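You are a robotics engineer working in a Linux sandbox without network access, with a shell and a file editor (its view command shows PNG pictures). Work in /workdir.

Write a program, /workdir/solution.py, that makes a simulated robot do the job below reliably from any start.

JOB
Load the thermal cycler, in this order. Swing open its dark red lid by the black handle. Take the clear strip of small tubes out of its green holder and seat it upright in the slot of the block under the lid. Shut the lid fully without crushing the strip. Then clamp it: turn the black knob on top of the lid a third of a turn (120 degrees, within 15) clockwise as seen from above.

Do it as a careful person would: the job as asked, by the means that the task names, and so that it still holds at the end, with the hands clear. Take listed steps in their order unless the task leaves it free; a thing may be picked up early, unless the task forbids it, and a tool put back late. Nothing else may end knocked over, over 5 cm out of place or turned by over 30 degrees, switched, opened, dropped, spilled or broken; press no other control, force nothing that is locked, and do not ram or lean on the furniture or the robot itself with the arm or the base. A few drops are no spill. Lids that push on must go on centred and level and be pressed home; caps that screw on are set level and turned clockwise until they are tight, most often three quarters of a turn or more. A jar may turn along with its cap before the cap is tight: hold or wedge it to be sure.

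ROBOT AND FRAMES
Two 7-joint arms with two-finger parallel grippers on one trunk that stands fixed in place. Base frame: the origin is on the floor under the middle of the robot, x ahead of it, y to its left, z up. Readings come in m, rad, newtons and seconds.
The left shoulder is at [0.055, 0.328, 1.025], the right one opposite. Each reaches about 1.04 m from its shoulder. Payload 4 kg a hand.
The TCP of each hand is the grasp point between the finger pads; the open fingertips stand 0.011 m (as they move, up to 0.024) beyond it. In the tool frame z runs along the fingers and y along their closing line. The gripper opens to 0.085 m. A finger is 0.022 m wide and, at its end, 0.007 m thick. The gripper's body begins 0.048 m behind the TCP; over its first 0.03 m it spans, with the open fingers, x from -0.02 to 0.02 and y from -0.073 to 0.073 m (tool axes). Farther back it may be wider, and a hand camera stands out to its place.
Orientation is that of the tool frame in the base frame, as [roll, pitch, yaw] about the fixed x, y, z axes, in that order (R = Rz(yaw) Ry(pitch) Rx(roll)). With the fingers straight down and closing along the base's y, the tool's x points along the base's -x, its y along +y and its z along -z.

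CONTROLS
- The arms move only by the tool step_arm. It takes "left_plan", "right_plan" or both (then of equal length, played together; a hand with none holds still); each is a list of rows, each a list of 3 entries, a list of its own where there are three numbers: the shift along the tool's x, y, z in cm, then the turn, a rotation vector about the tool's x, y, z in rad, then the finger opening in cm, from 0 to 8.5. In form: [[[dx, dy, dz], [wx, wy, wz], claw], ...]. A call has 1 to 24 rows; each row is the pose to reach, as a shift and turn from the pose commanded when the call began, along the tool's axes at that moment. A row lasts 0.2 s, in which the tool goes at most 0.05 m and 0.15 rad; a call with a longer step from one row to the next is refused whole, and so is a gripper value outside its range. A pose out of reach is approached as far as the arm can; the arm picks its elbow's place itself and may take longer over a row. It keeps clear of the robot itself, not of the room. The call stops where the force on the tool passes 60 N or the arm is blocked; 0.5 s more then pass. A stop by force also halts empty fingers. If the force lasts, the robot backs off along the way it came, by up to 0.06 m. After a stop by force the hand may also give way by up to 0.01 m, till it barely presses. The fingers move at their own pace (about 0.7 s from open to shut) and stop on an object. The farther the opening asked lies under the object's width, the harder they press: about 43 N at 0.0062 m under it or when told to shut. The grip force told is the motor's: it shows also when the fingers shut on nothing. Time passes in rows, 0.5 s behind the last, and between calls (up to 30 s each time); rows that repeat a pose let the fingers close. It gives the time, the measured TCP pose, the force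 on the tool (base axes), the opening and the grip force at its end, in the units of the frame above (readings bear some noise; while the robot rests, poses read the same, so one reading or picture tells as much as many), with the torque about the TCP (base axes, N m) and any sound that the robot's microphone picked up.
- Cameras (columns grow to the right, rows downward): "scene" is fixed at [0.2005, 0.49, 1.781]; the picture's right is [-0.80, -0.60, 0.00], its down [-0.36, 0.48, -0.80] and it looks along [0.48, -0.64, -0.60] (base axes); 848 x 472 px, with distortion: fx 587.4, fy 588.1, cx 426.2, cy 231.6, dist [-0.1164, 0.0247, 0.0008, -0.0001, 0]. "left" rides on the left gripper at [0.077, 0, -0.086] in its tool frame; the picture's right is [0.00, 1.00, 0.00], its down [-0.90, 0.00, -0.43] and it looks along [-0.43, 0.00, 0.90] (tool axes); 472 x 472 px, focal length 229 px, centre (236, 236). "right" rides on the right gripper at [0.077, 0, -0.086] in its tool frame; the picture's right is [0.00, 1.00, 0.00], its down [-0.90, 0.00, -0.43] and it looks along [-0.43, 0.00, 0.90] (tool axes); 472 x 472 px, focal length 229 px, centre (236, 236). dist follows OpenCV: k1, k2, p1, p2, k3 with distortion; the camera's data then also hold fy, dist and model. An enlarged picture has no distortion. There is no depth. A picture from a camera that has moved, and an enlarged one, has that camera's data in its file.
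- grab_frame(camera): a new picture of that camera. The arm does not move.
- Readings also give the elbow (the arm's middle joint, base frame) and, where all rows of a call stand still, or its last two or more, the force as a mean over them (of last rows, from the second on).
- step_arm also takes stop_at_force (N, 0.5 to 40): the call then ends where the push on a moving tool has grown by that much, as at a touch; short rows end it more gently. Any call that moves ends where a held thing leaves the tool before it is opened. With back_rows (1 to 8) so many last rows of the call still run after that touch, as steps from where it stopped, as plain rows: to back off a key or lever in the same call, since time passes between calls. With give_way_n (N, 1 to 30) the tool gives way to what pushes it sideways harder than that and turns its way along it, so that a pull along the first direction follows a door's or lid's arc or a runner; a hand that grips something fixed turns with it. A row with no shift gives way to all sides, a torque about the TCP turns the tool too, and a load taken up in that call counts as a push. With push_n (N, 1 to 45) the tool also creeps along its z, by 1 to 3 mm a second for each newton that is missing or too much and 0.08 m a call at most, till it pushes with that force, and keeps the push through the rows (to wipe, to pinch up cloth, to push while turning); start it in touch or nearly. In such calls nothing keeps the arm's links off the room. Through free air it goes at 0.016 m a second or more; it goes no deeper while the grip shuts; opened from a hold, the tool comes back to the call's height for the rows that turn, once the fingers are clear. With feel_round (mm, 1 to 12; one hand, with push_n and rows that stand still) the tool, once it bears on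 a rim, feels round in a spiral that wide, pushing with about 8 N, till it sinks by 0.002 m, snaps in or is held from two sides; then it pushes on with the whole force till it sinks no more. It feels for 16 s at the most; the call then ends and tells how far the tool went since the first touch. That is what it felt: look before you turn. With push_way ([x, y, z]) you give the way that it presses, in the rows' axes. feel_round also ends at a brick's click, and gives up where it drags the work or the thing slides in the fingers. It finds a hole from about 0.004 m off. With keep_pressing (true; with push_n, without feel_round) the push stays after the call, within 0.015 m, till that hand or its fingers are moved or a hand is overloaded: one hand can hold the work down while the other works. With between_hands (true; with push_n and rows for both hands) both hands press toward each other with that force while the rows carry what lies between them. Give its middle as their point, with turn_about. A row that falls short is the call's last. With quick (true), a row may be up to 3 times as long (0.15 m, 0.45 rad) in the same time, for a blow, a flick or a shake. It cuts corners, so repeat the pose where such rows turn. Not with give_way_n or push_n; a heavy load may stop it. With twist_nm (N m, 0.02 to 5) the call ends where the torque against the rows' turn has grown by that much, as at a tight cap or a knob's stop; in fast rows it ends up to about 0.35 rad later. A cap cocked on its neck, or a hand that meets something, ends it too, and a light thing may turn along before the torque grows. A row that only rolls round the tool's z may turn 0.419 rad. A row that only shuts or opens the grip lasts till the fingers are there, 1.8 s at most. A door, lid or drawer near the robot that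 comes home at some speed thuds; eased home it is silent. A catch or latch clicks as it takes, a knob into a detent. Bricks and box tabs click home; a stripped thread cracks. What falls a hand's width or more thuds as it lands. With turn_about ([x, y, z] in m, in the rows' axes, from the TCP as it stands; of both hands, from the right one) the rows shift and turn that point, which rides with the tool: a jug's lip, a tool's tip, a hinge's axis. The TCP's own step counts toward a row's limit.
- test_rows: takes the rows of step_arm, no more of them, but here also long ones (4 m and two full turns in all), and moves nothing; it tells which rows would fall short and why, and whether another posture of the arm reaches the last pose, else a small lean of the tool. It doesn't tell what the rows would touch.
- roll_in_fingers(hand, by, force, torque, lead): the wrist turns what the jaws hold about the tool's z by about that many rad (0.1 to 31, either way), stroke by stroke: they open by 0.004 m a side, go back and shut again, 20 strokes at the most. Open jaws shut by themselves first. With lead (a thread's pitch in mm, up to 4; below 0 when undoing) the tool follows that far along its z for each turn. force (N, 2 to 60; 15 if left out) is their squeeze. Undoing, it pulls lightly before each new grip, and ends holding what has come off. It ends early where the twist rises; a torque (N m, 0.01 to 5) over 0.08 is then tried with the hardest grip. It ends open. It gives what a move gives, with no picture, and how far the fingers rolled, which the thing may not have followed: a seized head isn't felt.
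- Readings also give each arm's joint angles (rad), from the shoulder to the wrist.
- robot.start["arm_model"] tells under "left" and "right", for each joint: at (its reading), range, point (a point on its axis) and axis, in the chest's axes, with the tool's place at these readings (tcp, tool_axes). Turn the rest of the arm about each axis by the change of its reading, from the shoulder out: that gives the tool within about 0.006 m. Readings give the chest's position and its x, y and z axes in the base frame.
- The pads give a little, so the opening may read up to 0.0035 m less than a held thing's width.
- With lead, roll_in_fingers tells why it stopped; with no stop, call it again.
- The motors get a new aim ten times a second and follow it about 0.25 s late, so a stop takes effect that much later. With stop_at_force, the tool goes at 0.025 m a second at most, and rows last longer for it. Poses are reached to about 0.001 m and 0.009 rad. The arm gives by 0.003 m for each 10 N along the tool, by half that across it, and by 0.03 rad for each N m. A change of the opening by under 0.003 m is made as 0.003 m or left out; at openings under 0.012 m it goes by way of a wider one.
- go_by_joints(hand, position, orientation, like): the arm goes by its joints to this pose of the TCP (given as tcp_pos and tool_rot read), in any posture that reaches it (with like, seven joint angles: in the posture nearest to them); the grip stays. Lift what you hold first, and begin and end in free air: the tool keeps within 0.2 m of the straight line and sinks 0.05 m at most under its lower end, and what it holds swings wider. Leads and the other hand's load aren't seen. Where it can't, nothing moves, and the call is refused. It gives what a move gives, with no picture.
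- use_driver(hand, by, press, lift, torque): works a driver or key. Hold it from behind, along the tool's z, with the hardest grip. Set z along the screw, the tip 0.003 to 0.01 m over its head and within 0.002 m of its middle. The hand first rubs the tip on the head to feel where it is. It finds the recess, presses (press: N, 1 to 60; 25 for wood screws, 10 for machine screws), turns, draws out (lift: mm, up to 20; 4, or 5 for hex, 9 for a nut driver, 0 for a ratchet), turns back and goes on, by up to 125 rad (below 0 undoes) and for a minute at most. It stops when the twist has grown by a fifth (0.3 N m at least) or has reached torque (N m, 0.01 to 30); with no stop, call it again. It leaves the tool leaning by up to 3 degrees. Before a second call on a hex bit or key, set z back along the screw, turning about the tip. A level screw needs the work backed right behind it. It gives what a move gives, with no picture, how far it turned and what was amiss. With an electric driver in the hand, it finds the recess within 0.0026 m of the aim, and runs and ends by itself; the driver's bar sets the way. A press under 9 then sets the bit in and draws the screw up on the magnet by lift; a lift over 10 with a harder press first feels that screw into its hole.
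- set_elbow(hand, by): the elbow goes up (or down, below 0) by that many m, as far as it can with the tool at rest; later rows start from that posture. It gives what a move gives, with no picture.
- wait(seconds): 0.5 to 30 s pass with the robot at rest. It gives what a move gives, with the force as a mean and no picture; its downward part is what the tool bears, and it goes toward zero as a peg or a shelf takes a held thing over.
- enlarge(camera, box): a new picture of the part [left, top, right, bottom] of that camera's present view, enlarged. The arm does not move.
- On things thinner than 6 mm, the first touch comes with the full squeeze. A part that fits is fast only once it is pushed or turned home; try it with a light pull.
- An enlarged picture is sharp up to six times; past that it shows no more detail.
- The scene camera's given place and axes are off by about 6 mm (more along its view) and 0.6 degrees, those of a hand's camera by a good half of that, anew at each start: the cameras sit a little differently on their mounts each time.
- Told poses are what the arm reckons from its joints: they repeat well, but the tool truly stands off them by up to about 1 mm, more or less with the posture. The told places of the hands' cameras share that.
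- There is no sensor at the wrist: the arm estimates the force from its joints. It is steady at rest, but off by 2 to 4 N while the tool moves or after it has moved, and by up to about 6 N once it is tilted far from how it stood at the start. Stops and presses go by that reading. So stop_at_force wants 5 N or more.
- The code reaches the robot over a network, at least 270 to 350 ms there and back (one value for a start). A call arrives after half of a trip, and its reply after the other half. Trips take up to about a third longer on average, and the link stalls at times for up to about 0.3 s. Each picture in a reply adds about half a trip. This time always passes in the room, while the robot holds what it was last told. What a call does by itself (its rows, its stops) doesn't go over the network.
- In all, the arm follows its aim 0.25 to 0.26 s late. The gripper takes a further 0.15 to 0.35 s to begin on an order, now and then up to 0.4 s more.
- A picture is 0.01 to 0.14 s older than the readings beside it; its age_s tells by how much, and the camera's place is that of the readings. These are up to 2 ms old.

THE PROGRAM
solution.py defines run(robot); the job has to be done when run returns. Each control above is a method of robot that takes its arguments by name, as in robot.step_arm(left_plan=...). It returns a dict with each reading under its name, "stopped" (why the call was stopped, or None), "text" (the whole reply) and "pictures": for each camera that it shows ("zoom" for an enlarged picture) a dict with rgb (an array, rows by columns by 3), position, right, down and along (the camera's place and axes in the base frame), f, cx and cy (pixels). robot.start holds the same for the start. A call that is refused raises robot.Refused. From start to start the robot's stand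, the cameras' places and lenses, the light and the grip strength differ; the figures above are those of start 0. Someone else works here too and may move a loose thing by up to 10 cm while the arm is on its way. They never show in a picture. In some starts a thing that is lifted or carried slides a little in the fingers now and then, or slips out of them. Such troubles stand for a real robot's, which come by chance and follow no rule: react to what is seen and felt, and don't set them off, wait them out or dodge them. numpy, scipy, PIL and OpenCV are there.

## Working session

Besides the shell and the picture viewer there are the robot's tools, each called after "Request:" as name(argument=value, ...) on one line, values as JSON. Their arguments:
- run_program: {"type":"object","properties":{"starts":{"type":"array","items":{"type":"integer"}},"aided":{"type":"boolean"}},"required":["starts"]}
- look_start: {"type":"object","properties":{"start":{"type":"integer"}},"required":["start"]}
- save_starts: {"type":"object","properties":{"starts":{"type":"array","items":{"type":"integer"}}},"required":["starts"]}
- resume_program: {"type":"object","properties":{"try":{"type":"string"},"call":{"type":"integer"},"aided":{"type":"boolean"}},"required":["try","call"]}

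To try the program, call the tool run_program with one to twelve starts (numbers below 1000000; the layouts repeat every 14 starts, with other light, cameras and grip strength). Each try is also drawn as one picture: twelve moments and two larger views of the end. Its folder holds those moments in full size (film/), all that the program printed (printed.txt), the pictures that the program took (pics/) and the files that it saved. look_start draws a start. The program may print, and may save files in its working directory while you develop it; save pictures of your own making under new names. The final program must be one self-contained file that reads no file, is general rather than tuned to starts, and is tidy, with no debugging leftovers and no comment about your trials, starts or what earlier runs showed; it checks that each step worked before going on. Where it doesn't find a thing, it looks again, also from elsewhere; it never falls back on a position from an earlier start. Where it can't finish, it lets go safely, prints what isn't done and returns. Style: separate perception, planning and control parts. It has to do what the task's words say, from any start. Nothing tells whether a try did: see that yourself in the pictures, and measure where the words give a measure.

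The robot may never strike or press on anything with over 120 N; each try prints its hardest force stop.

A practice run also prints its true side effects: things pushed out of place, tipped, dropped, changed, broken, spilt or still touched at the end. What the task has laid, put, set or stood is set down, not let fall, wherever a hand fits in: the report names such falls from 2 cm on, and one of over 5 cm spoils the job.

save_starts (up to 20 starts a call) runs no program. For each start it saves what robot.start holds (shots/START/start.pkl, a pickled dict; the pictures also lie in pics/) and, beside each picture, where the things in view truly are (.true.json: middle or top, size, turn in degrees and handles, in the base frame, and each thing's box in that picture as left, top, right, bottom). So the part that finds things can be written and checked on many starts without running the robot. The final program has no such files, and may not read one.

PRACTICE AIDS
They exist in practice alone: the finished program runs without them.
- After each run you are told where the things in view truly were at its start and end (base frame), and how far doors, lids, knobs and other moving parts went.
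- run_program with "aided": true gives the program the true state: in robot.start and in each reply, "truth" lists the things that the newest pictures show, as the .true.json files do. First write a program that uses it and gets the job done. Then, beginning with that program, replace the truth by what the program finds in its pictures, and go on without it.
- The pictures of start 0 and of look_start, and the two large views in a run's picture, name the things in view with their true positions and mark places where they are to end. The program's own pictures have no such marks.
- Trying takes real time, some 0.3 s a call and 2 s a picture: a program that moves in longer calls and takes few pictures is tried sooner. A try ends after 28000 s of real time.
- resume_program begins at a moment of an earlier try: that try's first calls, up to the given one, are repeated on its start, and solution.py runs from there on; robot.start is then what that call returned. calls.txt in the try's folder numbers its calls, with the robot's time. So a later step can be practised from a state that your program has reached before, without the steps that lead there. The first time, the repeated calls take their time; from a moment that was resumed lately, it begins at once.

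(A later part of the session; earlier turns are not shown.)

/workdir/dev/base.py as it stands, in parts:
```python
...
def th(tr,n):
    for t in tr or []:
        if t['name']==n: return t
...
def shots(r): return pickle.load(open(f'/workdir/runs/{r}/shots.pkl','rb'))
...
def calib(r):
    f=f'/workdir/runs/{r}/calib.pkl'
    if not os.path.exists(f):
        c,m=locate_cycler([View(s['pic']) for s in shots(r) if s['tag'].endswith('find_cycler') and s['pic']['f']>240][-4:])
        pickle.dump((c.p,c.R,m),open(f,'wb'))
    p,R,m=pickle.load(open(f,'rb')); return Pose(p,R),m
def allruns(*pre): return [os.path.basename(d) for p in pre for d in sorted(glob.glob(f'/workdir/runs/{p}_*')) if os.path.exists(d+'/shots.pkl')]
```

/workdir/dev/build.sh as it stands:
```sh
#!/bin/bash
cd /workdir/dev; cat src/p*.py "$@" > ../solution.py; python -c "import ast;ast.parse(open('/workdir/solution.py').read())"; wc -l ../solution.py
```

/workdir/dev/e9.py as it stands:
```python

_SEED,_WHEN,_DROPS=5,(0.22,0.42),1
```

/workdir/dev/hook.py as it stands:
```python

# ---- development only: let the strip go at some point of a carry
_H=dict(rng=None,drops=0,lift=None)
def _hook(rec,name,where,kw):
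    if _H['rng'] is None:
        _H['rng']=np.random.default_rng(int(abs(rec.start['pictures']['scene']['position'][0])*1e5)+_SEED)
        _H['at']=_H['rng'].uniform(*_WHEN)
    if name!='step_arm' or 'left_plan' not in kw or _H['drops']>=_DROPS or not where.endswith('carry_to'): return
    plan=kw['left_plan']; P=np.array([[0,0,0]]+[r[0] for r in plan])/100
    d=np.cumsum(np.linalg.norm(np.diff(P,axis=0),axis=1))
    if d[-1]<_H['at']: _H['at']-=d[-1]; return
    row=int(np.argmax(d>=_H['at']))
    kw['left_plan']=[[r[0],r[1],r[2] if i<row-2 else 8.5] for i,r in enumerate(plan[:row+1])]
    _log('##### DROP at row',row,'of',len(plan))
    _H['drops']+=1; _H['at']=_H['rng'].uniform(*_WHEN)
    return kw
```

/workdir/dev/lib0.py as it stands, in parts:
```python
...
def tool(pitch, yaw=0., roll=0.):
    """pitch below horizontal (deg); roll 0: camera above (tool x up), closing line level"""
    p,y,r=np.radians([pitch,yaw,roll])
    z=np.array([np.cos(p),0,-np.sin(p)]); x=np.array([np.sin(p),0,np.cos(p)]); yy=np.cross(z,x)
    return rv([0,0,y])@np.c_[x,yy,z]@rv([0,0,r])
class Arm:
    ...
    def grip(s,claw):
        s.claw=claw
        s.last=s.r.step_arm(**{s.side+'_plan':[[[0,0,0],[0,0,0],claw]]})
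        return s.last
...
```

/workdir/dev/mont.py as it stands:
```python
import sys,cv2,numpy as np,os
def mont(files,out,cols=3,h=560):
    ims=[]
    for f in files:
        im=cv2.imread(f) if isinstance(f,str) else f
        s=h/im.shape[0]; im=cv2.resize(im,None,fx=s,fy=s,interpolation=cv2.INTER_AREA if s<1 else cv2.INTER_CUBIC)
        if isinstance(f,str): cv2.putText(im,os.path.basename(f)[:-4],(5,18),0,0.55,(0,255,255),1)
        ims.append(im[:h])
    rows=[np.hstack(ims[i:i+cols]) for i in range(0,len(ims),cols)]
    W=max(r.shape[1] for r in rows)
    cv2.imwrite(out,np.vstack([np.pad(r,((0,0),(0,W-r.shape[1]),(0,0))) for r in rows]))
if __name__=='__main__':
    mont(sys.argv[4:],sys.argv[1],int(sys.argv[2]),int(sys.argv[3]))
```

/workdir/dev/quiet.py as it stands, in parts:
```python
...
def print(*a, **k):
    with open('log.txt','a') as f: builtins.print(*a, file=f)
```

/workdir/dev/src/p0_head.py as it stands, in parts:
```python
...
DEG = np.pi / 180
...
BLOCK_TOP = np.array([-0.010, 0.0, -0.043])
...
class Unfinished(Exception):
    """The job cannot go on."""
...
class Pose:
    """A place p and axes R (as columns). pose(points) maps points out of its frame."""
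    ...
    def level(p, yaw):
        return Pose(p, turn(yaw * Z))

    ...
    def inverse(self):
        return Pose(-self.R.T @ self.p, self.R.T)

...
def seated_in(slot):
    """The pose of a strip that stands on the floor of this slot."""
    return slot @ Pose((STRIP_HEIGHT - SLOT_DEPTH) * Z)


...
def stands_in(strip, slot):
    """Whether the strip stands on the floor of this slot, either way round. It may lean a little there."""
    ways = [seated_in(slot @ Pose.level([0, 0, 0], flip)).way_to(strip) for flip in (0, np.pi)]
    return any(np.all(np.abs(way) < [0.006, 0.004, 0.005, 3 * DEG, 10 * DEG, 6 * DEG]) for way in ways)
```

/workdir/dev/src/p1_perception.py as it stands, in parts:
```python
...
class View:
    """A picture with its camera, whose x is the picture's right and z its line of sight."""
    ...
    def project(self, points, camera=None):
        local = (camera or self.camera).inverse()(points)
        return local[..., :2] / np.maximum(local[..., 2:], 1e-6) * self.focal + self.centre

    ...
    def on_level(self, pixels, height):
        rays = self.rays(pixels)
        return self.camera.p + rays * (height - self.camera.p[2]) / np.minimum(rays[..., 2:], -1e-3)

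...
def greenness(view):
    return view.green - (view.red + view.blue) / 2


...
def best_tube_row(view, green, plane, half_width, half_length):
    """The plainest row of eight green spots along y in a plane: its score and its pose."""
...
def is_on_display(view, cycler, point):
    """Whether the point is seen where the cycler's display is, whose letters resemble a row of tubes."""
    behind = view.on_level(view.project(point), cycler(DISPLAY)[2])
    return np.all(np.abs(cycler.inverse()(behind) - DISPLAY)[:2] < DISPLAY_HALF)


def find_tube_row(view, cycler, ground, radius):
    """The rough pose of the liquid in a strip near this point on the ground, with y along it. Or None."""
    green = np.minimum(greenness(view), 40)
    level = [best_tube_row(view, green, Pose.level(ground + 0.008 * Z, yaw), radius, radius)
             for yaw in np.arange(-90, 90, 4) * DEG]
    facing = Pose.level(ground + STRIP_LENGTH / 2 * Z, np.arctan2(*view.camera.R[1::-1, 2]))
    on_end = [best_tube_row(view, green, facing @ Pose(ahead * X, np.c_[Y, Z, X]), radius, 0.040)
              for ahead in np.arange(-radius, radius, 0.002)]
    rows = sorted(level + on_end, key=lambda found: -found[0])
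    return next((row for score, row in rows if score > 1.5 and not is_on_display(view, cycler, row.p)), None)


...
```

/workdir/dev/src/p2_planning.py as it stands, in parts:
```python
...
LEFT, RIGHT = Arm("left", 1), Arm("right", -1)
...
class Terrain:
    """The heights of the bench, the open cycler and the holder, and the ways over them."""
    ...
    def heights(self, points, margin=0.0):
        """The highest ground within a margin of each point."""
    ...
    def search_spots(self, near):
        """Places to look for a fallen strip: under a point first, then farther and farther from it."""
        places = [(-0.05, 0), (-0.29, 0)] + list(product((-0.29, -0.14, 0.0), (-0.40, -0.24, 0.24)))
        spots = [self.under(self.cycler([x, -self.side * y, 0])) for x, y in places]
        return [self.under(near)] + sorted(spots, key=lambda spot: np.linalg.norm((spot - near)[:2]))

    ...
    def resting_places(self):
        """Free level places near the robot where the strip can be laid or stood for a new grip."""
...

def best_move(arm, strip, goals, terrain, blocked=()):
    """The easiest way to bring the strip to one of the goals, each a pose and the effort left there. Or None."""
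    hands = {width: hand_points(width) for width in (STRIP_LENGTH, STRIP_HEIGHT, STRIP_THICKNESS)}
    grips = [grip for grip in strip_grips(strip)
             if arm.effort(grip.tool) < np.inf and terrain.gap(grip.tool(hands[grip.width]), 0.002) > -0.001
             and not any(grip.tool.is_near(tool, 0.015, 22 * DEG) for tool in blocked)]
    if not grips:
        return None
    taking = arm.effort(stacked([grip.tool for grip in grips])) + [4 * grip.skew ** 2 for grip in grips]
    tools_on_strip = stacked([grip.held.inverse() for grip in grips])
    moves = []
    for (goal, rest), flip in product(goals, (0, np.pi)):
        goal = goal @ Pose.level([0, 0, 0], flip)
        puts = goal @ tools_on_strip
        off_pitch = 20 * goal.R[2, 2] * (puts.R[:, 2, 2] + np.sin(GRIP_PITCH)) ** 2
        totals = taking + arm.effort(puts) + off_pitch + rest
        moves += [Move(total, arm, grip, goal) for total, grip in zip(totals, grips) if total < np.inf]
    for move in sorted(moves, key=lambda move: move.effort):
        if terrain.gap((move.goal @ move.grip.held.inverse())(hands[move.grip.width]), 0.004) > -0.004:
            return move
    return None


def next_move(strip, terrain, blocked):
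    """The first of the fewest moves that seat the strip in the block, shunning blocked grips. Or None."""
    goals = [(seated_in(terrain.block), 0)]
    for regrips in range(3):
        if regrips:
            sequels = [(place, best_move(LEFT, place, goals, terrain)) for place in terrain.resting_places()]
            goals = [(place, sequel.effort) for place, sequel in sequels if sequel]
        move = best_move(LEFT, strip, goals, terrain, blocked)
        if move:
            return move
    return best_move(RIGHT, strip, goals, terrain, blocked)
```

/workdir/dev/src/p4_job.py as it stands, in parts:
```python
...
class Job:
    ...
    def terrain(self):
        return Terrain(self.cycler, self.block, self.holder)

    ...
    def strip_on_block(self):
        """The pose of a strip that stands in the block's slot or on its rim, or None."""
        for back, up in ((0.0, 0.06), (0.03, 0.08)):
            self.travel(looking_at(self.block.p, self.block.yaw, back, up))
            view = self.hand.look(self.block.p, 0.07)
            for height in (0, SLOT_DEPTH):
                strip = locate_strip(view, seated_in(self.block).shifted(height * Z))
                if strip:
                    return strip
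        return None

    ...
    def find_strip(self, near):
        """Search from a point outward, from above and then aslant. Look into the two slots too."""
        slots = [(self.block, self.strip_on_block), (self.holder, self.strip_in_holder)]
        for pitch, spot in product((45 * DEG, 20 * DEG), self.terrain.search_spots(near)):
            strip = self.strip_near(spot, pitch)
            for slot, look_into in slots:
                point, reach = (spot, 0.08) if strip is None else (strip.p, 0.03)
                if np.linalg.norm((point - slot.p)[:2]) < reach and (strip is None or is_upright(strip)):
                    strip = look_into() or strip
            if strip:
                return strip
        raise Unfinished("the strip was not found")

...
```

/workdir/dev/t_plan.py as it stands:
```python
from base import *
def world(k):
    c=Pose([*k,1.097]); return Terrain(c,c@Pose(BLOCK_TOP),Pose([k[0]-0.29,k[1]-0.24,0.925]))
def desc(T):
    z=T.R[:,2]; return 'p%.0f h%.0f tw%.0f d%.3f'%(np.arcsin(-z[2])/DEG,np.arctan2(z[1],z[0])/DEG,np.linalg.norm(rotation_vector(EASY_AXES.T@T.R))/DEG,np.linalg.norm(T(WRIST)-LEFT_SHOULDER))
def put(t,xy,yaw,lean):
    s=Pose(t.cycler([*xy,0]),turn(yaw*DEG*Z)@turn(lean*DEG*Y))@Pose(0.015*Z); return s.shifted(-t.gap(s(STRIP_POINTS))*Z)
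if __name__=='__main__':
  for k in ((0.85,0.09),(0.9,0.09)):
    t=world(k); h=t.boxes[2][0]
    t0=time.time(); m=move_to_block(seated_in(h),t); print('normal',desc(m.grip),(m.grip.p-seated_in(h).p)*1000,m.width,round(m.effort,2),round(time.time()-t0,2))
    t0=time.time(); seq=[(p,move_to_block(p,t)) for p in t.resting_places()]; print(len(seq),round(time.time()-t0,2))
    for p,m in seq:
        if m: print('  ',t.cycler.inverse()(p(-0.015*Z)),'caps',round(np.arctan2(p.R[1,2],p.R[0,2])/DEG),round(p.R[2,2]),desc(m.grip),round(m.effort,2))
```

View /workdir/my/a.png

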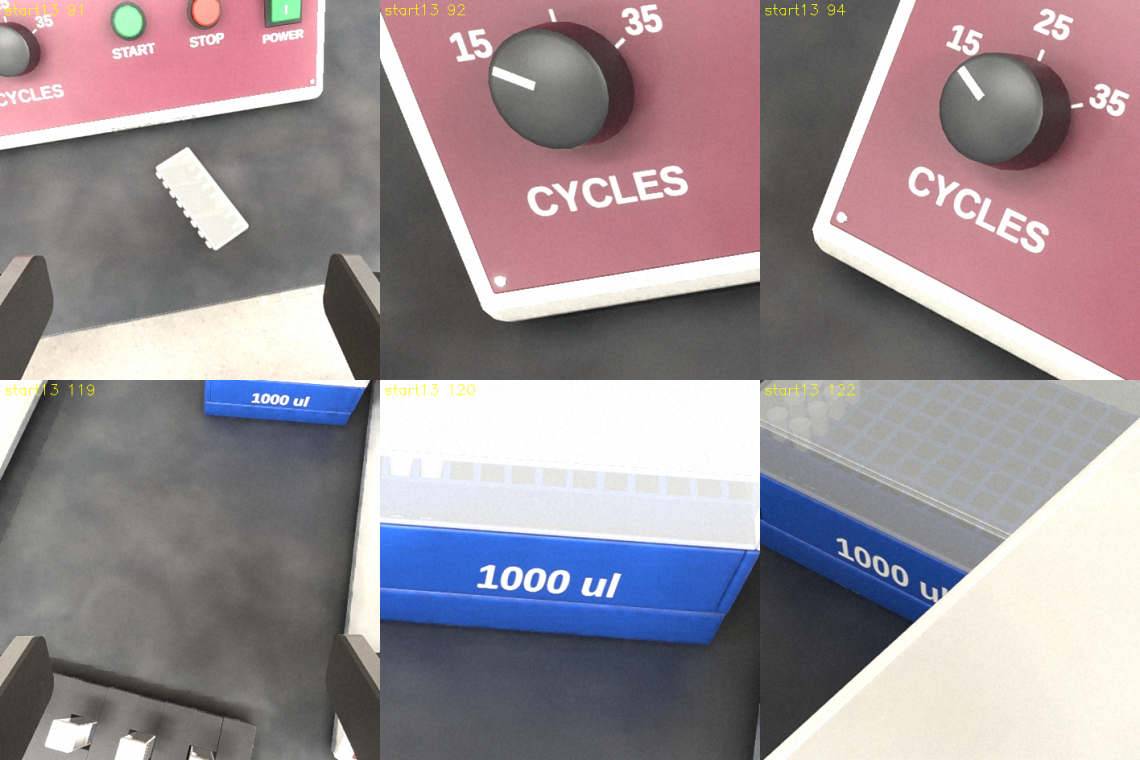

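```bash
cd /workdir/dev; cat > t_row2.py <<'E'
from base import *
from multiprocessing import Pool
def job(r):
    out=[]
    c,m=calib(r); T=Terrain(c,c@Pose(BLOCK_TOP),Pose(c([-0.29,-0.24,-0.172]))); seen=set()
    for s in shots(r):
        if not s['tag'].endswith('strip_near') or s['pic']['f']>800: continue
        v=View(s['pic'],m); t=th(s['truth'],'reaction tube strip')
        g=v.on_level([236,236],1.04); g=g if abs(T.heights(g)-1.04)<0.02 else v.on_level([236,236],T.bench)
        key=tuple((g*30).round())+tuple(t['centre'] if t else [])
        if key in seen: continue
        seen.add(key); radius=0.16; tc=np.array(t['centre']) if t else np.zeros(3); res=[]
        for lo in (-99,-8,-3,0):
            green=np.clip(greenness(v),lo,40)
            rows=[best_tube_row(v,green,Pose.level(g+0.008*Z,y),radius,radius) for y in np.arange(-90,90,4)*DEG]
            rows=[x for x in rows if not is_on_display(v,c,x[1].p)]
            ok=lambda x: np.linalg.norm(v.project(x[1].p)-v.project(tc))<45
            res.append((max([x[0] for x in rows if ok(x)],default=0),max([x[0] for x in rows if not ok(x)],default=0)))
        out.append((r,s['n'],np.median(greenness(v)),np.array(res)))
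    return out
if __name__=='__main__':
    with Pool(os.cpu_count()) as p: R=[x for o in p.map(job,allruns(*sys.argv[1:])) for x in o]
    A=np.array([x[3] for x in R]); print(len(A),'median greenness range',min(x[2] for x in R),max(x[2] for x in R))
    for k in range(4):
        print(k,'true',np.sort(A[:,k,0][A[:,0,0]>1.2]).round(1)[:14].tolist(),'false',np.sort(A[:,k,1]).round(1)[::-1][:12].tolist())
E
nproc; time python t_row2.py 020 021 022 023
```

```text
2
80 median greenness range -2.5432281 4.766884
0 true [1.9, 5.7, 6.1, 6.4, 6.8, 7.1, 7.2, 7.7, 8.2, 10.9, 12.1, 13.2, 13.7, 14.4] false [6.7, 6.6, 5.4, 4.5, 4.4, 3.7, 3.7, 3.6, 3.3, 2.5, 2.5, 2.2]
1 true [1.9, 5.7, 6.1, 6.4, 6.8, 7.1, 7.2, 7.7, 8.2, 10.9, 12.1, 13.2, 13.7, 14.4] false [6.6, 4.4, 3.3, 2.3, 2.2, 2.2, 2.2, 2.0, 2.0, 1.9, 1.6, 1.6]
2 true [1.9, 5.7, 6.1, 6.4, 6.8, 7.1, 7.2, 7.7, 8.2, 10.9, 12.1, 13.2, 13.7, 14.4] false [6.6, 4.4, 3.3, 2.3, 2.2, 2.2, 2.2, 2.0, 2.0, 1.9, 1.6, 1.6]
3 true [2.0, 5.7, 5.8, 6.1, 6.4, 7.1, 7.1, 7.7, 8.2, 10.5, 12.1, 13.2, 13.7, 14.4] false [6.6, 4.4, 3.3, 2.3, 2.2, 1.8, 1.6, 1.6, 1.6, 1.5, 1.4, 1.4]
real	2m16.760s
user	3m29.652s
sys	0m53.061s
```

```bash
cd /workdir/dev; python - <<'E'
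def sub(f,a,b):
    s=open(f).read(); assert s.count(a)==1,(f,a,s.count(a)); open(f,'w').write(s.replace(a,b))
P0,P1,P2,P3,P4=['src/'+n for n in('p0_head.py','p1_perception.py','p2_planning.py','p3_control.py','p4_job.py')]
sub(P1,'green = np.minimum(greenness(view), 40)','green = np.clip(greenness(view), -3, 40)')
sub(P2,'def best_move(arm, strip, goals, terrain, blocked=()):','def best_move(arm, strip, goals, terrain, blocked=(), margin=0.002):')
sub(P2,'grip.tool(hands[grip.width]), 0.002) > -0.001','grip.tool(hands[grip.width]), margin) > -0.001')
sub(P2,'''            sequels = [(place, best_move(LEFT, place, goals, terrain)) for place in terrain.resting_places()]''',
'''            places = terrain.resting_places()
            sequels = [(place, best_move(LEFT, place, goals, terrain, margin=0.012)) for place in places]''')
sub(P4,'''        """Search from a point outward, from above and then aslant. Look into the two slots too."""''',
'''        """Search from a point outward, both from above and aslant, as glare can hide it, and in the two slots."""''')
sub(P4,'for pitch, spot in product((45 * DEG, 20 * DEG), self.terrain.search_spots(near)):','for spot, pitch in product(self.terrain.search_spots(near), (45 * DEG, 20 * DEG)):')
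sub(P4,'''            if strip:
                return strip
        raise Unfinished("the strip was not found")''','''            if strip and (stands_in(strip, self.block) or next_move(strip, self.terrain, self.blocked)):
                return strip
        raise Unfinished("the strip was not found where a hand can take it")''')
E
cat > t_goals.py <<'E'
from t_plan import *
for k in ((0.85,0.09),(0.9,0.09),(0.9,0.14)):
    t=world(k)
    for mg in (0.002,0.012):
        G=[(seated_in(t.block),0)]; n=[]
        for _ in range(2):
            seq=[(p,best_move(LEFT,p,G,t,margin=mg)) for p in t.resting_places()]; G=[(p,m.effort) for p,m in seq if m]; n.append(len(G))
            if _==0: d=[(round(t.cycler.inverse()(p(-0.015*Z))[1],2),round(np.arctan2(p.R[1,2],p.R[0,2])/DEG) if p.R[2,2]<.5 else 'up',round(float(e),1)) for p,e in G]
        print(k,mg,n,[tuple(float(a) if not isinstance(a,str) else a for a in x) for x in d] if mg>0.01 else '')
E
python t_goals.py
```

```text
(0.85, 0.09) 0.002 [20, 68] 
(0.85, 0.09) 0.012 [15, 68] [(-0.02, 120.0, 1.0), (-0.02, -150.0, 1.0), (-0.02, -135.0, 0.8), (-0.02, -120.0, 0.7), (-0.02, 'up', 0.4), (-0.02, 'up', 0.6), (-0.1, 120.0, 1.0), (-0.1, -150.0, 1.1), (-0.1, -135.0, 0.9), (-0.1, -120.0, 1.0), (-0.1, 'up', 0.4), (-0.1, 'up', 0.6), (0.0, -150.0, 2.0), (0.0, 'up', 0.4), (0.0, 'up', 0.4)]
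(0.9, 0.09) 0.002 [19, 68] 
(0.9, 0.09) 0.012 [15, 68] [(-0.02, 120.0, 1.2), (-0.02, -150.0, 1.2), (-0.02, -135.0, 1.0), (-0.02, -120.0, 1.0), (-0.02, 'up', 0.5), (-0.02, 'up', 0.5), (-0.1, 120.0, 1.2), (-0.1, -150.0, 1.3), (-0.1, -135.0, 1.2), (-0.1, -120.0, 1.4), (-0.1, 'up', 0.5), (-0.1, 'up', 0.5), (0.0, -150.0, 3.5), (0.0, 'up', 0.6), (0.0, 'up', 0.6)]
(0.9, 0.14) 0.002 [19, 68] 
(0.9, 0.14) 0.012 [15, 68] [(-0.02, 120.0, 1.1), (-0.02, -150.0, 1.1), (-0.02, -135.0, 0.9), (-0.02, -120.0, 0.8), (-0.02, 'up', 0.4), (-0.02, 'up', 0.5), (-0.1, 120.0, 1.1), (-0.1, -150.0, 1.2), (-0.1, -135.0, 1.0), (-0.1, -120.0, 1.0), (-0.1, 'up', 0.4), (-0.1, 'up', 0.5), (0.0, -150.0, 2.6), (0.0, 'up', 0.5), (0.0, 'up', 0.5)]
```

```bash
cd /workdir/dev; ./build.sh rec.py hook.py e9.py
```

```text
1341 ../solution.py
```

Request:
run_program(starts=[12,13,15,16,17,18], aided=true)

```text
start 12: the program ran to its end; ended at 334 s after 136 calls; force stops 0; side effects: none; picture: runs/024_start12/film.png
truly, at the start (base frame, m): cycler lid middle [0.899, 0.14, 1.078], turned to -0.0 degrees (shut 0.0, open 95.0); reaction tube strip middle [0.61, -0.1, 0.929], turned -90.0 degrees; cycler clamp knob middle [0.9, 0.14, 1.108], turned to 0.0 degrees (shut 0.0, open 120.0); cuvette middle [0.64, 0.346, 0.939], turned -90.0 degrees; cuvette middle [0.64, 0.382, 0.939], turned -90.0 degrees; cuvette middle [0.64, 0.418, 0.939], turned -90.0 degrees; cuvette rack middle [0.64, 0.4, 0.921], turned -90.0 degrees; cuvette middle [0.64, 0.454, 0.939], turned -90.0 degrees; cycler cycles dial middle [0.693, 0.22, 0.981], turned to 0.0 degrees (shut 0.0, open 120.0); strip holder middle [0.61, -0.1, 0.917], turned -90.0 degrees; cycler start button middle [0.702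, 0.145, 0.98], slid to -0.0 (shut 0.0, open 0.004); gel tank volts dial middle [0.77, -0.425, 0.985], turned to 0.0 degrees (shut 0.0, open 120.0); cycler stop button middle [0.702, 0.095, 0.98], slid to -0.0 (shut 0.0, open 0.004); photometer power switch middle [0.696, 0.58, 0.97], turned to 7.0 degrees (shut -7.0, open 7.0); gel tank lid middle [0.795, -0.3, 0.976], turned to -0.0 degrees (shut 0.0, open 105.0)
truly, at the end (base frame, m): cycler lid middle [0.899, 0.14, 1.078], turned to -0.0 degrees (shut 0.0, open 95.0); reaction tube strip middle [0.888, 0.142, 1.058], turned -89.0 degrees; cycler block top [0.89, 0.14, 1.043], turned -90.0 degrees; cycler clamp knob middle [0.9, 0.14, 1.108], turned to 120.0 degrees (shut 0.0, open 120.0); cycler start button middle [0.702, 0.145, 0.98], slid to -0.0 (shut 0.0, open 0.004); cycler stop button middle [0.702, 0.095, 0.98], slid to -0.0 (shut 0.0, open 0.004); cycler cycles dial middle [0.693, 0.22, 0.981], turned to 0.0 degrees (shut 0.0, open 120.0); cycler power switch middle [0.703, 0.042, 0.983], turned to 7.0 degrees (shut -7.0, open 7.0); thermal cycler middle [0.86, 0.14, 0.982], turned -90.0 degrees; cuvette middle [0.64, 0.346, 0.939], turned -90.0 degrees; cuvette middle [0.64, 0.382, 0.939], turned -90.0 degrees; cuvette middle [0.64, 0.418, 0.939], turned -90.0 degrees; strip holder middle [0.61, -0.1, 0.917], turned -90.0 degrees; cuvette rack middle [0.64, 0.4, 0.921], turned -90.0 degrees; glass beaker middle [0.9, -0.11, 0.965], turned -90.0 degrees; gel tray middle [0.64, -0.66, 0.925], turned -90.0 degrees
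truly, parts that move: cycler lid turns from 0 (shut) to 95 (open) degrees: -0 at the start, -0 to 78.4 on the way, -0 at the end; cycler clamp knob turns from 0 (shut) to 120 (open) degrees: 0 at the start, 0 to 120 on the way, 120 at the end; cycler cycles dial turns from 0 (shut) to 120 (open) degrees: 0 at the start, 0 to 0 on the way, 0 at the end; cycler start button slides from 0 (shut) to 4 (open) mm: -0 at the start, -0 to -0 on the way, -0 at the end; gel tank volts dial turns from 0 (shut) to 120 (open) degrees: 0 at the start, 0 to 0 on the way, 0 at the end; cycler stop button slides from 0 (shut) to 4 (open) mm: -0 at the start, -0 to -0 on the way, -0 at the end; photometer power switch turns from -7 (shut) to 7 (open) degrees: 7 at the start, 7 to 7 on the way, 7 at the end; gel tank lid turns from 0 (shut) to 105 (open) degrees: -0 at the start, -0 to -0 on the way, -0 at the end
The strip is seated, and the lid is shut and clamped.

start 13: the program ran to its end; ended at 463 s after 173 calls; force stops 0; side effects: none; picture: runs/024_start13/film.png
truly, at the start (base frame, m): cycler lid middle [0.899, 0.14, 1.078], turned to -0.0 degrees (shut 0.0, open 95.0); reaction tube strip middle [0.61, -0.1, 0.929], turned -90.0 degrees; cycler clamp knob middle [0.9, 0.14, 1.108], turned to 0.0 degrees (shut 0.0, open 120.0); cuvette middle [0.64, 0.346, 0.939], turned -90.0 degrees; cuvette middle [0.64, 0.382, 0.939], turned -90.0 degrees; cuvette middle [0.64, 0.418, 0.939], turned -90.0 degrees; cuvette rack middle [0.64, 0.4, 0.921], turned -90.0 degrees; cuvette middle [0.64, 0.454, 0.939], turned -90.0 degrees; cycler cycles dial middle [0.693, 0.22, 0.981], turned to 0.0 degrees (shut 0.0, open 120.0); strip holder middle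 [0.61, -0.1, 0.917], turned -90.0 degrees; cycler start button middle [0.702, 0.145, 0.98], slid to -0.0 (shut 0.0, open 0.004); gel tank volts dial middle [0.77, -0.425, 0.985], turned to 0.0 degrees (shut 0.0, open 120.0); cycler stop button middle [0.702, 0.095, 0.98], slid to -0.0 (shut 0.0, open 0.004); photometer power switch middle [0.696, 0.58, 0.97], turned to 7.0 degrees (shut -7.0, open 7.0); gel tank lid middle [0.795, -0.3, 0.976], turned to -0.0 degrees (shut 0.0, open 105.0)
truly, at the end (base frame, m): cycler lid middle [0.899, 0.14, 1.078], turned to -0.0 degrees (shut 0.0, open 95.0); reaction tube strip middle [0.889, 0.139, 1.058], turned -90.0 degrees; cycler block top [0.89, 0.14, 1.043], turned -90.0 degrees; cycler clamp knob middle [0.9, 0.14, 1.108], turned to 120.0 degrees (shut 0.0, open 120.0); cycler start button middle [0.702, 0.145, 0.98], slid to -0.0 (shut 0.0, open 0.004); cycler stop button middle [0.702, 0.095, 0.98], slid to -0.0 (shut 0.0, open 0.004); cycler cycles dial middle [0.693, 0.22, 0.981], turned to 0.0 degrees (shut 0.0, open 120.0); cycler power switch middle [0.703, 0.042, 0.983], turned to 7.0 degrees (shut -7.0, open 7.0); thermal cycler middle [0.86, 0.14, 0.982], turned -90.0 degrees; cuvette middle [0.64, 0.346, 0.939], turned -90.0 degrees; cuvette middle [0.64, 0.382, 0.939], turned -90.0 degrees; strip holder middle [0.61, -0.1, 0.917], turned -90.0 degrees; cuvette middle [0.64, 0.418, 0.939], turned -90.0 degrees; cuvette rack middle [0.64, 0.4, 0.921], turned -90.0 degrees; glass beaker middle [0.9, -0.11, 0.965], turned -90.0 degrees; gel tray middle [0.64, -0.66, 0.925], turned -90.0 degrees
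truly, parts that move: cycler lid turns from 0 (shut) to 95 (open) degrees: -0 at the start, -0 to 78.1 on the way, -0 at the end; cycler clamp knob turns from 0 (shut) to 120 (open) degrees: 0 at the start, 0 to 120 on the way, 120 at the end; cycler cycles dial turns from 0 (shut) to 120 (open) degrees: 0 at the start, 0 to 0 on the way, 0 at the end; cycler start button slides from 0 (shut) to 4 (open) mm: -0 at the start, -0 to -0 on the way, -0 at the end; gel tank volts dial turns from 0 (shut) to 120 (open) degrees: 0 at the start, 0 to 0 on the way, 0 at the end; cycler stop button slides from 0 (shut) to 4 (open) mm: -0 at the start, -0 to -0 on the way, -0 at the end; photometer power switch turns from -7 (shut) to 7 (open) degrees: 7 at the start, 7 to 7 on the way, 7 at the end; gel tank lid turns from 0 (shut) to 105 (open) degrees: -0 at the start, -0 to -0 on the way, -0 at the end
The strip is seated, and the lid is shut and clamped.

start 15: the program ran to its end; ended at 305 s after 124 calls; force stops 0; side effects: none; picture: runs/024_start15/film.png
truly, at the start (base frame, m): cycler lid middle [0.899, 0.09, 1.078], turned to -0.0 degrees (shut 0.0, open 95.0); reaction tube strip middle [0.61, -0.15, 0.929], turned -90.0 degrees; cycler clamp knob middle [0.9, 0.09, 1.108], turned to 0.0 degrees (shut 0.0, open 120.0); cuvette middle [0.64, 0.332, 0.939], turned -90.0 degrees; cuvette middle [0.64, 0.368, 0.939], turned -90.0 degrees; cuvette middle [0.64, 0.296, 0.939], turned -90.0 degrees; cuvette middle [0.64, 0.404, 0.939], turned -90.0 degrees; cuvette rack middle [0.64, 0.35, 0.921], turned -90.0 degrees; strip holder middle [0.61, -0.15, 0.917], turned -90.0 degrees; cycler cycles dial middle [0.693, 0.17, 0.981],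 turned to 0.0 degrees (shut 0.0, open 120.0); photometer power switch middle [0.696, 0.53, 0.97], turned to 7.0 degrees (shut -7.0, open 7.0); cycler start button middle [0.702, 0.095, 0.98], slid to -0.0 (shut 0.0, open 0.004); gel tank volts dial middle [0.77, -0.475, 0.985], turned to 0.0 degrees (shut 0.0, open 120.0); gel tank lid middle [0.795, -0.35, 0.976], turned to -0.0 degrees (shut 0.0, open 105.0)
truly, at the end (base frame, m): cycler lid middle [0.899, 0.09, 1.078], turned to -0.0 degrees (shut 0.0, open 95.0); reaction tube strip middle [0.889, 0.09, 1.058], turned -90.0 degrees; cycler block top [0.89, 0.09, 1.043], turned -90.0 degrees; cycler clamp knob middle [0.9, 0.09, 1.108], turned to 120.0 degrees (shut 0.0, open 120.0); cycler start button middle [0.702, 0.095, 0.98], slid to -0.0 (shut 0.0, open 0.004); cycler stop button middle [0.702, 0.045, 0.98], slid to -0.0 (shut 0.0, open 0.004); cycler cycles dial middle [0.693, 0.17, 0.981], turned to 0.0 degrees (shut 0.0, open 120.0); cycler power switch middle [0.703, -0.008, 0.983], turned to 7.0 degrees (shut -7.0, open 7.0); thermal cycler middle [0.86, 0.09, 0.982], turned -90.0 degrees; cuvette middle [0.64, 0.296, 0.939], turned -90.0 degrees; cuvette middle [0.64, 0.332, 0.939], turned -90.0 degrees; tip box lid middle [0.95, 0.3, 0.962], turned -82.0 degrees; cuvette middle [0.64, 0.368, 0.939], turned -90.0 degrees; strip holder middle [0.61, -0.15, 0.917], turned -90.0 degrees; cuvette rack middle [0.64, 0.35, 0.921], turned -90.0 degrees; glass beaker middle [0.9, -0.16, 0.965], turned -90.0 degrees
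truly, parts that move: cycler lid turns from 0 (shut) to 95 (open) degrees: -0 at the start, -0 to 77.7 on the way, -0 at the end; cycler clamp knob turns from 0 (shut) to 120 (open) degrees: 0 at the start, 0 to 120 on the way, 120 at the end; cycler cycles dial turns from 0 (shut) to 120 (open) degrees: 0 at the start, 0 to 0 on the way, 0 at the end; photometer power switch turns from -7 (shut) to 7 (open) degrees: 7 at the start, 7 to 7 on the way, 7 at the end; cycler start button slides from 0 (shut) to 4 (open) mm: -0 at the start, -0 to -0 on the way, -0 at the end; gel tank volts dial turns from 0 (shut) to 120 (open) degrees: 0 at the start, 0 to 0 on the way, 0 at the end; gel tank lid turns from 0 (shut) to 105 (open) degrees: -0 at the start, -0 to -0 on the way, -0 at the end; cycler stop button slides from 0 (shut) to 4 (open) mm: -0 at the start, -0 to -0 on the way, -0 at the end
The strip is seated, and the lid is shut and clamped.

start 16: the program ran to its end; ended at 193 s after 94 calls; force stops 0; side effects: none; picture: runs/024_start16/film.png
truly, at the start (base frame, m): cycler lid middle [0.899, 0.14, 1.078], turned to -0.0 degrees (shut 0.0, open 95.0); reaction tube strip middle [0.61, -0.1, 0.929], turned -90.0 degrees; cycler clamp knob middle [0.9, 0.14, 1.108], turned to 0.0 degrees (shut 0.0, open 120.0); cuvette middle [0.64, 0.346, 0.939], turned -90.0 degrees; cuvette middle [0.64, 0.382, 0.939], turned -90.0 degrees; cuvette middle [0.64, 0.418, 0.939], turned -90.0 degrees; cuvette rack middle [0.64, 0.4, 0.921], turned -90.0 degrees; cuvette middle [0.64, 0.454, 0.939], turned -90.0 degrees; cycler cycles dial middle [0.693, 0.22, 0.981], turned to 0.0 degrees (shut 0.0, open 120.0); strip holder middle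 [0.61, -0.1, 0.917], turned -90.0 degrees; cycler start button middle [0.702, 0.145, 0.98], slid to -0.0 (shut 0.0, open 0.004); cycler stop button middle [0.702, 0.095, 0.98], slid to -0.0 (shut 0.0, open 0.004); photometer power switch middle [0.696, 0.58, 0.97], turned to 7.0 degrees (shut -7.0, open 7.0); gel tank lid middle [0.795, -0.3, 0.976], turned to -0.0 degrees (shut 0.0, open 105.0)
truly, at the end (base frame, m): cycler lid middle [0.899, 0.14, 1.078], turned to -0.0 degrees (shut 0.0, open 95.0); reaction tube strip middle [0.89, 0.14, 1.058], turned -90.0 degrees; cycler block top [0.89, 0.14, 1.043], turned -90.0 degrees; cycler clamp knob middle [0.9, 0.14, 1.108], turned to 120.0 degrees (shut 0.0, open 120.0); cycler start button middle [0.702, 0.145, 0.98], slid to -0.0 (shut 0.0, open 0.004); cycler stop button middle [0.702, 0.095, 0.98], slid to -0.0 (shut 0.0, open 0.004); cycler cycles dial middle [0.693, 0.22, 0.981], turned to 0.0 degrees (shut 0.0, open 120.0); cycler power switch middle [0.703, 0.042, 0.983], turned to 7.0 degrees (shut -7.0, open 7.0); thermal cycler middle [0.86, 0.14, 0.982], turned -90.0 degrees; cuvette middle [0.64, 0.346, 0.939], turned -90.0 degrees; cuvette middle [0.64, 0.382, 0.939], turned -90.0 degrees; cuvette middle [0.64, 0.418, 0.939], turned -90.0 degrees; strip holder middle [0.61, -0.1, 0.917], turned -90.0 degrees; tip box lid middle [0.95, 0.35, 0.962], turned -82.0 degrees; cuvette rack middle [0.64, 0.4, 0.921], turned -90.0 degrees; glass beaker middle [0.9, -0.11, 0.965], turned -90.0 degrees
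truly, parts that move: cycler lid turns from 0 (shut) to 95 (open) degrees: -0 at the start, -0 to 77 on the way, -0 at the end; cycler clamp knob turns from 0 (shut) to 120 (open) degrees: 0 at the start, 0 to 120 on the way, 120 at the end; cycler cycles dial turns from 0 (shut) to 120 (open) degrees: 0 at the start, 0 to 0 on the way, 0 at the end; cycler start button slides from 0 (shut) to 4 (open) mm: -0 at the start, -0 to -0 on the way, -0 at the end; cycler stop button slides from 0 (shut) to 4 (open) mm: -0 at the start, -0 to -0 on the way, -0 at the end; photometer power switch turns from -7 (shut) to 7 (open) degrees: 7 at the start, 7 to 7 on the way, 7 at the end; gel tank lid turns from 0 (shut) to 105 (open) degrees: -0 at the start, -0 to -0 on the way, -0 at the end; cycler power switch turns from -7 (shut) to 7 (open) degrees: 7 at the start, 7 to 7 on the way, 7 at the end
The strip is seated, and the lid is shut and clamped.

start 17: the program ran to its end; ended at 256 s after 117 calls; force stops 0; side effects: none; picture: runs/024_start17/film.png
truly, at the start (base frame, m): cycler lid middle [0.849, 0.09, 1.078], turned to -0.0 degrees (shut 0.0, open 95.0); reaction tube strip middle [0.56, -0.15, 0.929], turned -90.0 degrees; cycler clamp knob middle [0.85, 0.09, 1.108], turned to 0.0 degrees (shut 0.0, open 120.0); cuvette middle [0.59, 0.332, 0.939], turned -90.0 degrees; cuvette middle [0.59, 0.368, 0.939], turned -90.0 degrees; cuvette middle [0.59, 0.296, 0.939], turned -90.0 degrees; cuvette middle [0.59, 0.404, 0.939], turned -90.0 degrees; cuvette rack middle [0.59, 0.35, 0.921], turned -90.0 degrees; strip holder middle [0.56, -0.15, 0.917], turned -90.0 degrees; cycler cycles dial middle [0.643, 0.17, 0.981], turned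 to 0.0 degrees (shut 0.0, open 120.0); photometer power switch middle [0.646, 0.53, 0.97], turned to 7.0 degrees (shut -7.0, open 7.0); cycler start button middle [0.652, 0.095, 0.98], slid to -0.0 (shut 0.0, open 0.004); gel tank volts dial middle [0.72, -0.475, 0.985], turned to 0.0 degrees (shut 0.0, open 120.0); gel tank lid middle [0.745, -0.35, 0.976], turned to -0.0 degrees (shut 0.0, open 105.0); cycler stop button middle [0.652, 0.045, 0.98], slid to -0.0 (shut 0.0, open 0.004); gel tank run button middle [0.72, -0.54, 0.978], slid to -0.0 (shut 0.0, open 0.004)
truly, at the end (base frame, m): cycler lid middle [0.849, 0.09, 1.078], turned to -0.0 degrees (shut 0.0, open 95.0); reaction tube strip middle [0.838, 0.09, 1.058], turned -90.0 degrees; cycler block top [0.84, 0.09, 1.043], turned -90.0 degrees; cycler clamp knob middle [0.85, 0.09, 1.108], turned to 119.9 degrees (shut 0.0, open 120.0); cycler start button middle [0.652, 0.095, 0.98], slid to -0.0 (shut 0.0, open 0.004); cycler stop button middle [0.652, 0.045, 0.98], slid to -0.0 (shut 0.0, open 0.004); cycler cycles dial middle [0.643, 0.17, 0.981], turned to 0.0 degrees (shut 0.0, open 120.0); cycler power switch middle [0.653, -0.008, 0.983], turned to 7.0 degrees (shut -7.0, open 7.0); thermal cycler middle [0.81, 0.09, 0.982], turned -90.0 degrees; strip holder middle [0.56, -0.15, 0.917], turned -90.0 degrees; glass beaker middle [0.85, -0.16, 0.965], turned -90.0 degrees; gel tray middle [0.59, -0.71, 0.925], turned -90.0 degrees
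truly, parts that move: cycler lid turns from 0 (shut) to 95 (open) degrees: -0 at the start, -0 to 75.3 on the way, -0 at the end; cycler clamp knob turns from 0 (shut) to 120 (open) degrees: 0 at the start, 0 to 120 on the way, 119.9 at the end; cycler cycles dial turns from 0 (shut) to 120 (open) degrees: 0 at the start, 0 to 0 on the way, 0 at the end; photometer power switch turns from -7 (shut) to 7 (open) degrees: 7 at the start, 7 to 7 on the way, 7 at the end; cycler start button slides from 0 (shut) to 4 (open) mm: -0 at the start, -0 to -0 on the way, -0 at the end; gel tank volts dial turns from 0 (shut) to 120 (open) degrees: 0 at the start, 0 to 0 on the way, 0 at the end; gel tank lid turns from 0 (shut) to 105 (open) degrees: -0 at the start, -0 to -0 on the way, -0 at the end; cycler stop button slides from 0 (shut) to 4 (open) mm: -0 at the start, -0 to -0 on the way, -0 at the end
The strip is seated, and the lid is shut and clamped.

start 18: the program ran to its end; ended at 364 s after 144 calls; force stops 0; side effects: none; picture: runs/024_start18/film.png
truly, at the start (base frame, m): cycler lid middle [0.899, 0.09, 1.078], turned to -0.0 degrees (shut 0.0, open 95.0); reaction tube strip middle [0.61, -0.15, 0.929], turned -90.0 degrees; cycler clamp knob middle [0.9, 0.09, 1.108], turned to 0.0 degrees (shut 0.0, open 120.0); cuvette middle [0.64, 0.332, 0.939], turned -90.0 degrees; cuvette middle [0.64, 0.368, 0.939], turned -90.0 degrees; cuvette middle [0.64, 0.296, 0.939], turned -90.0 degrees; cuvette middle [0.64, 0.404, 0.939], turned -90.0 degrees; cuvette rack middle [0.64, 0.35, 0.921], turned -90.0 degrees; strip holder middle [0.61, -0.15, 0.917], turned -90.0 degrees; cycler cycles dial middle [0.693, 0.17, 0.981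], turned to 0.0 degrees (shut 0.0, open 120.0); photometer power switch middle [0.696, 0.53, 0.97], turned to 7.0 degrees (shut -7.0, open 7.0); cycler start button middle [0.702, 0.095, 0.98], slid to -0.0 (shut 0.0, open 0.004); gel tank lid middle [0.795, -0.35, 0.976], turned to -0.0 degrees (shut 0.0, open 105.0)
truly, at the end (base frame, m): cycler lid middle [0.899, 0.09, 1.078], turned to -0.0 degrees (shut 0.0, open 95.0); reaction tube strip middle [0.889, 0.089, 1.058], turned 90.0 degrees; cycler block top [0.89, 0.09, 1.043], turned -90.0 degrees; cycler clamp knob middle [0.9, 0.09, 1.108], turned to 119.9 degrees (shut 0.0, open 120.0); cycler start button middle [0.702, 0.095, 0.98], slid to -0.0 (shut 0.0, open 0.004); cycler stop button middle [0.702, 0.045, 0.98], slid to -0.0 (shut 0.0, open 0.004); cycler cycles dial middle [0.693, 0.17, 0.981], turned to 0.0 degrees (shut 0.0, open 120.0); cycler power switch middle [0.703, -0.008, 0.983], turned to 7.0 degrees (shut -7.0, open 7.0); thermal cycler middle [0.86, 0.09, 0.982], turned -90.0 degrees; cuvette middle [0.64, 0.296, 0.939], turned -90.0 degrees; cuvette middle [0.64, 0.332, 0.939], turned -90.0 degrees; strip holder middle [0.61, -0.15, 0.917], turned -90.0 degrees; tip box lid middle [0.95, 0.3, 0.962], turned -82.0 degrees; cuvette rack middle [0.64, 0.35, 0.921], turned -90.0 degrees; glass beaker middle [0.9, -0.16, 0.965], turned -90.0 degrees
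truly, parts that move: cycler lid turns from 0 (shut) to 95 (open) degrees: -0 at the start, -0 to 78.7 on the way, -0 at the end; cycler clamp knob turns from 0 (shut) to 120 (open) degrees: 0 at the start, 0 to 120 on the way, 119.9 at the end; cycler cycles dial turns from 0 (shut) to 120 (open) degrees: 0 at the start, 0 to 0 on the way, 0 at the end; photometer power switch turns from -7 (shut) to 7 (open) degrees: 7 at the start, 7 to 7 on the way, 7 at the end; cycler start button slides from 0 (shut) to 4 (open) mm: -0 at the start, -0 to -0 on the way, -0 at the end; gel tank lid turns from 0 (shut) to 105 (open) degrees: -0 at the start, -0 to -0 on the way, -0 at the end; cycler stop button slides from 0 (shut) to 4 (open) mm: -0 at the start, -0 to -0 on the way, -0 at the end; cycler power switch turns from -7 (shut) to 7 (open) degrees: 7 at the start, 7 to 7 on the way, 7 at the end
The strip is seated, and the lid is shut and clamped.
```

```bash
cd /workdir/dev; python - <<'E'
from base import *
for r in allruns('016','017','018','021','022','023','024'):
    S=shots(r); a=[th(s['truth'],'reaction tube strip') for s in S if 'strip_on_block' in s['tag']]; b=[th(s['truth'],'reaction tube strip') for s in S if 'see_knob' in s['tag'] or 'shut_lid' in s['tag']]
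    a=[x for x in a if x]; b=[x for x in b if x]
    if a and b: print(r[:3],r[9:],a[-1]['centre'],a[-1]['yaw'],a[-1]['tilt'],'|',b[-1]['centre'],b[-1]['yaw'],b[-1]['tilt'])
print(a[-1]); print(th(S[-1]['truth'],'cycler block'))
E
```

```text
016 11 [0.89, 0.139, 1.058] -90.0 0 | [0.89, 0.139, 1.058] -90.0 0
016 14 [0.84, 0.09, 1.058] -89.0 0 | [0.84, 0.09, 1.058] -89.0 0
016 25 [0.89, 0.139, 1.058] -90.0 0 | [0.89, 0.139, 1.058] -90.0 0
016 6 [0.839, 0.09, 1.058] -90.0 0 | [0.839, 0.09, 1.058] -90.0 0
017 26 [0.889, 0.138, 1.058] -89.0 0 | [0.889, 0.138, 1.058] -89.0 0
017 27 [0.889, 0.138, 1.058] -90.0 0 | [0.889, 0.138, 1.058] -90.0 0
017 28 [0.84, 0.09, 1.058] -90.0 0 | [0.84, 0.09, 1.058] -90.0 0
017 29 [0.89, 0.089, 1.058] -90.0 0 | [0.89, 0.089, 1.058] -90.0 0
017 30 [0.89, 0.138, 1.058] -90.0 0 | [0.89, 0.138, 1.058] -90.0 0
017 31 [0.84, 0.09, 1.058] -90.0 0 | [0.84, 0.09, 1.058] -90.0 0
017 32 [0.889, 0.09, 1.058] -89.0 0 | [0.889, 0.09, 1.058] -89.0 0
017 33 [0.89, 0.139, 1.058] -90.0 0 | [0.89, 0.139, 1.058] -90.0 0
017 34 [0.841, 0.089, 1.058] -90.0 0 | [0.841, 0.089, 1.058] -90.0 0
017 35 [0.889, 0.09, 1.058] -90.0 0 | [0.889, 0.09, 1.058] -90.0 0
017 36 [0.89, 0.14, 1.058] -90.0 0 | [0.89, 0.14, 1.058] -90.0 0
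017 37 [0.84, 0.09, 1.058] -90.0 0 | [0.84, 0.09, 1.058] -90.0 0
018 31 [0.84, 0.09, 1.058] -90.0 0 | [0.84, 0.09, 1.058] -90.0 0
018 35 [0.89, 0.09, 1.058] -90.0 0 | [0.89, 0.09, 1.058] -90.0 0
018 36 [0.89, 0.14, 1.058] -90.0 0 | [0.89, 0.14, 1.058] -90.0 0
021 2 [0.89, 0.14, 1.058] -90.0 0 | [0.89, 0.14, 1.058] -90.0 0
021 3 [0.838, 0.09, 1.058] 90.0 0 | [0.838, 0.09, 1.058] 90.0 0
021 5 [0.889, 0.141, 1.058] -90.0 0 | [0.889, 0.141, 1.058] -90.0 0
021 8 [0.89, 0.14, 1.058] -91.0 0 | [0.89, 0.14, 1.058] -91.0 0
022 7 [0.889, 0.09, 1.058] -90.0 0 | [0.889, 0.09, 1.058] -90.0 0
022 8 [0.888, 0.139, 1.058] 90.0 0 | [0.888, 0.139, 1.058] 90.0 0
022 9 [0.841, 0.09, 1.058] -90.0 0 | [0.841, 0.09, 1.058] -90.0 0
023 10 [0.89, 0.089, 1.058] -89.0 0 | [0.89, 0.089, 1.058] -89.0 0
023 11 [0.891, 0.141, 1.058] -90.0 0 | [0.891, 0.141, 1.058] -90.0 0
023 2 [0.889, 0.139, 1.058] 90.0 0 | [0.889, 0.139, 1.058] 90.0 0
023 3 [0.839, 0.091, 1.058] -90.0 0 | [0.839, 0.091, 1.058] -90.0 0
023 5 [0.889, 0.14, 1.058] -90.0 0 | [0.889, 0.14, 1.058] -90.0 0
023 6 [0.84, 0.09, 1.058] -90.0 0 | [0.84, 0.09, 1.058] -90.0 0
024 12 [0.888, 0.142, 1.058] -89.0 0 | [0.888, 0.142, 1.058] -89.0 0
024 13 [0.889, 0.139, 1.058] -90.0 0 | [0.889, 0.139, 1.058] -90.0 0
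024 15 [0.889, 0.09, 1.058] -90.0 0 | [0.889, 0.09, 1.058] -90.0 0
024 16 [0.89, 0.14, 1.058] -90.0 0 | [0.89, 0.14, 1.058] -90.0 0
024 17 [0.838, 0.09, 1.058] -90.0 0 | [0.838, 0.09, 1.058] -90.0 0
024 18 [0.889, 0.089, 1.058] 90.0 0 | [0.889, 0.089, 1.058] 90.0 0
{'name': 'reaction tube strip', 'centre': [0.889, 0.089, 1.058], 'size': [0.076, 0.007, 0.03], 'yaw': 90.0, 'tilt': 0, 'foot_top_z': [1.043, 1.073]}
{'name': 'cycler block', 'top': [0.89, 0.09, 1.043], 'size': [0.08, 0.013], 'yaw': -90.0}
```

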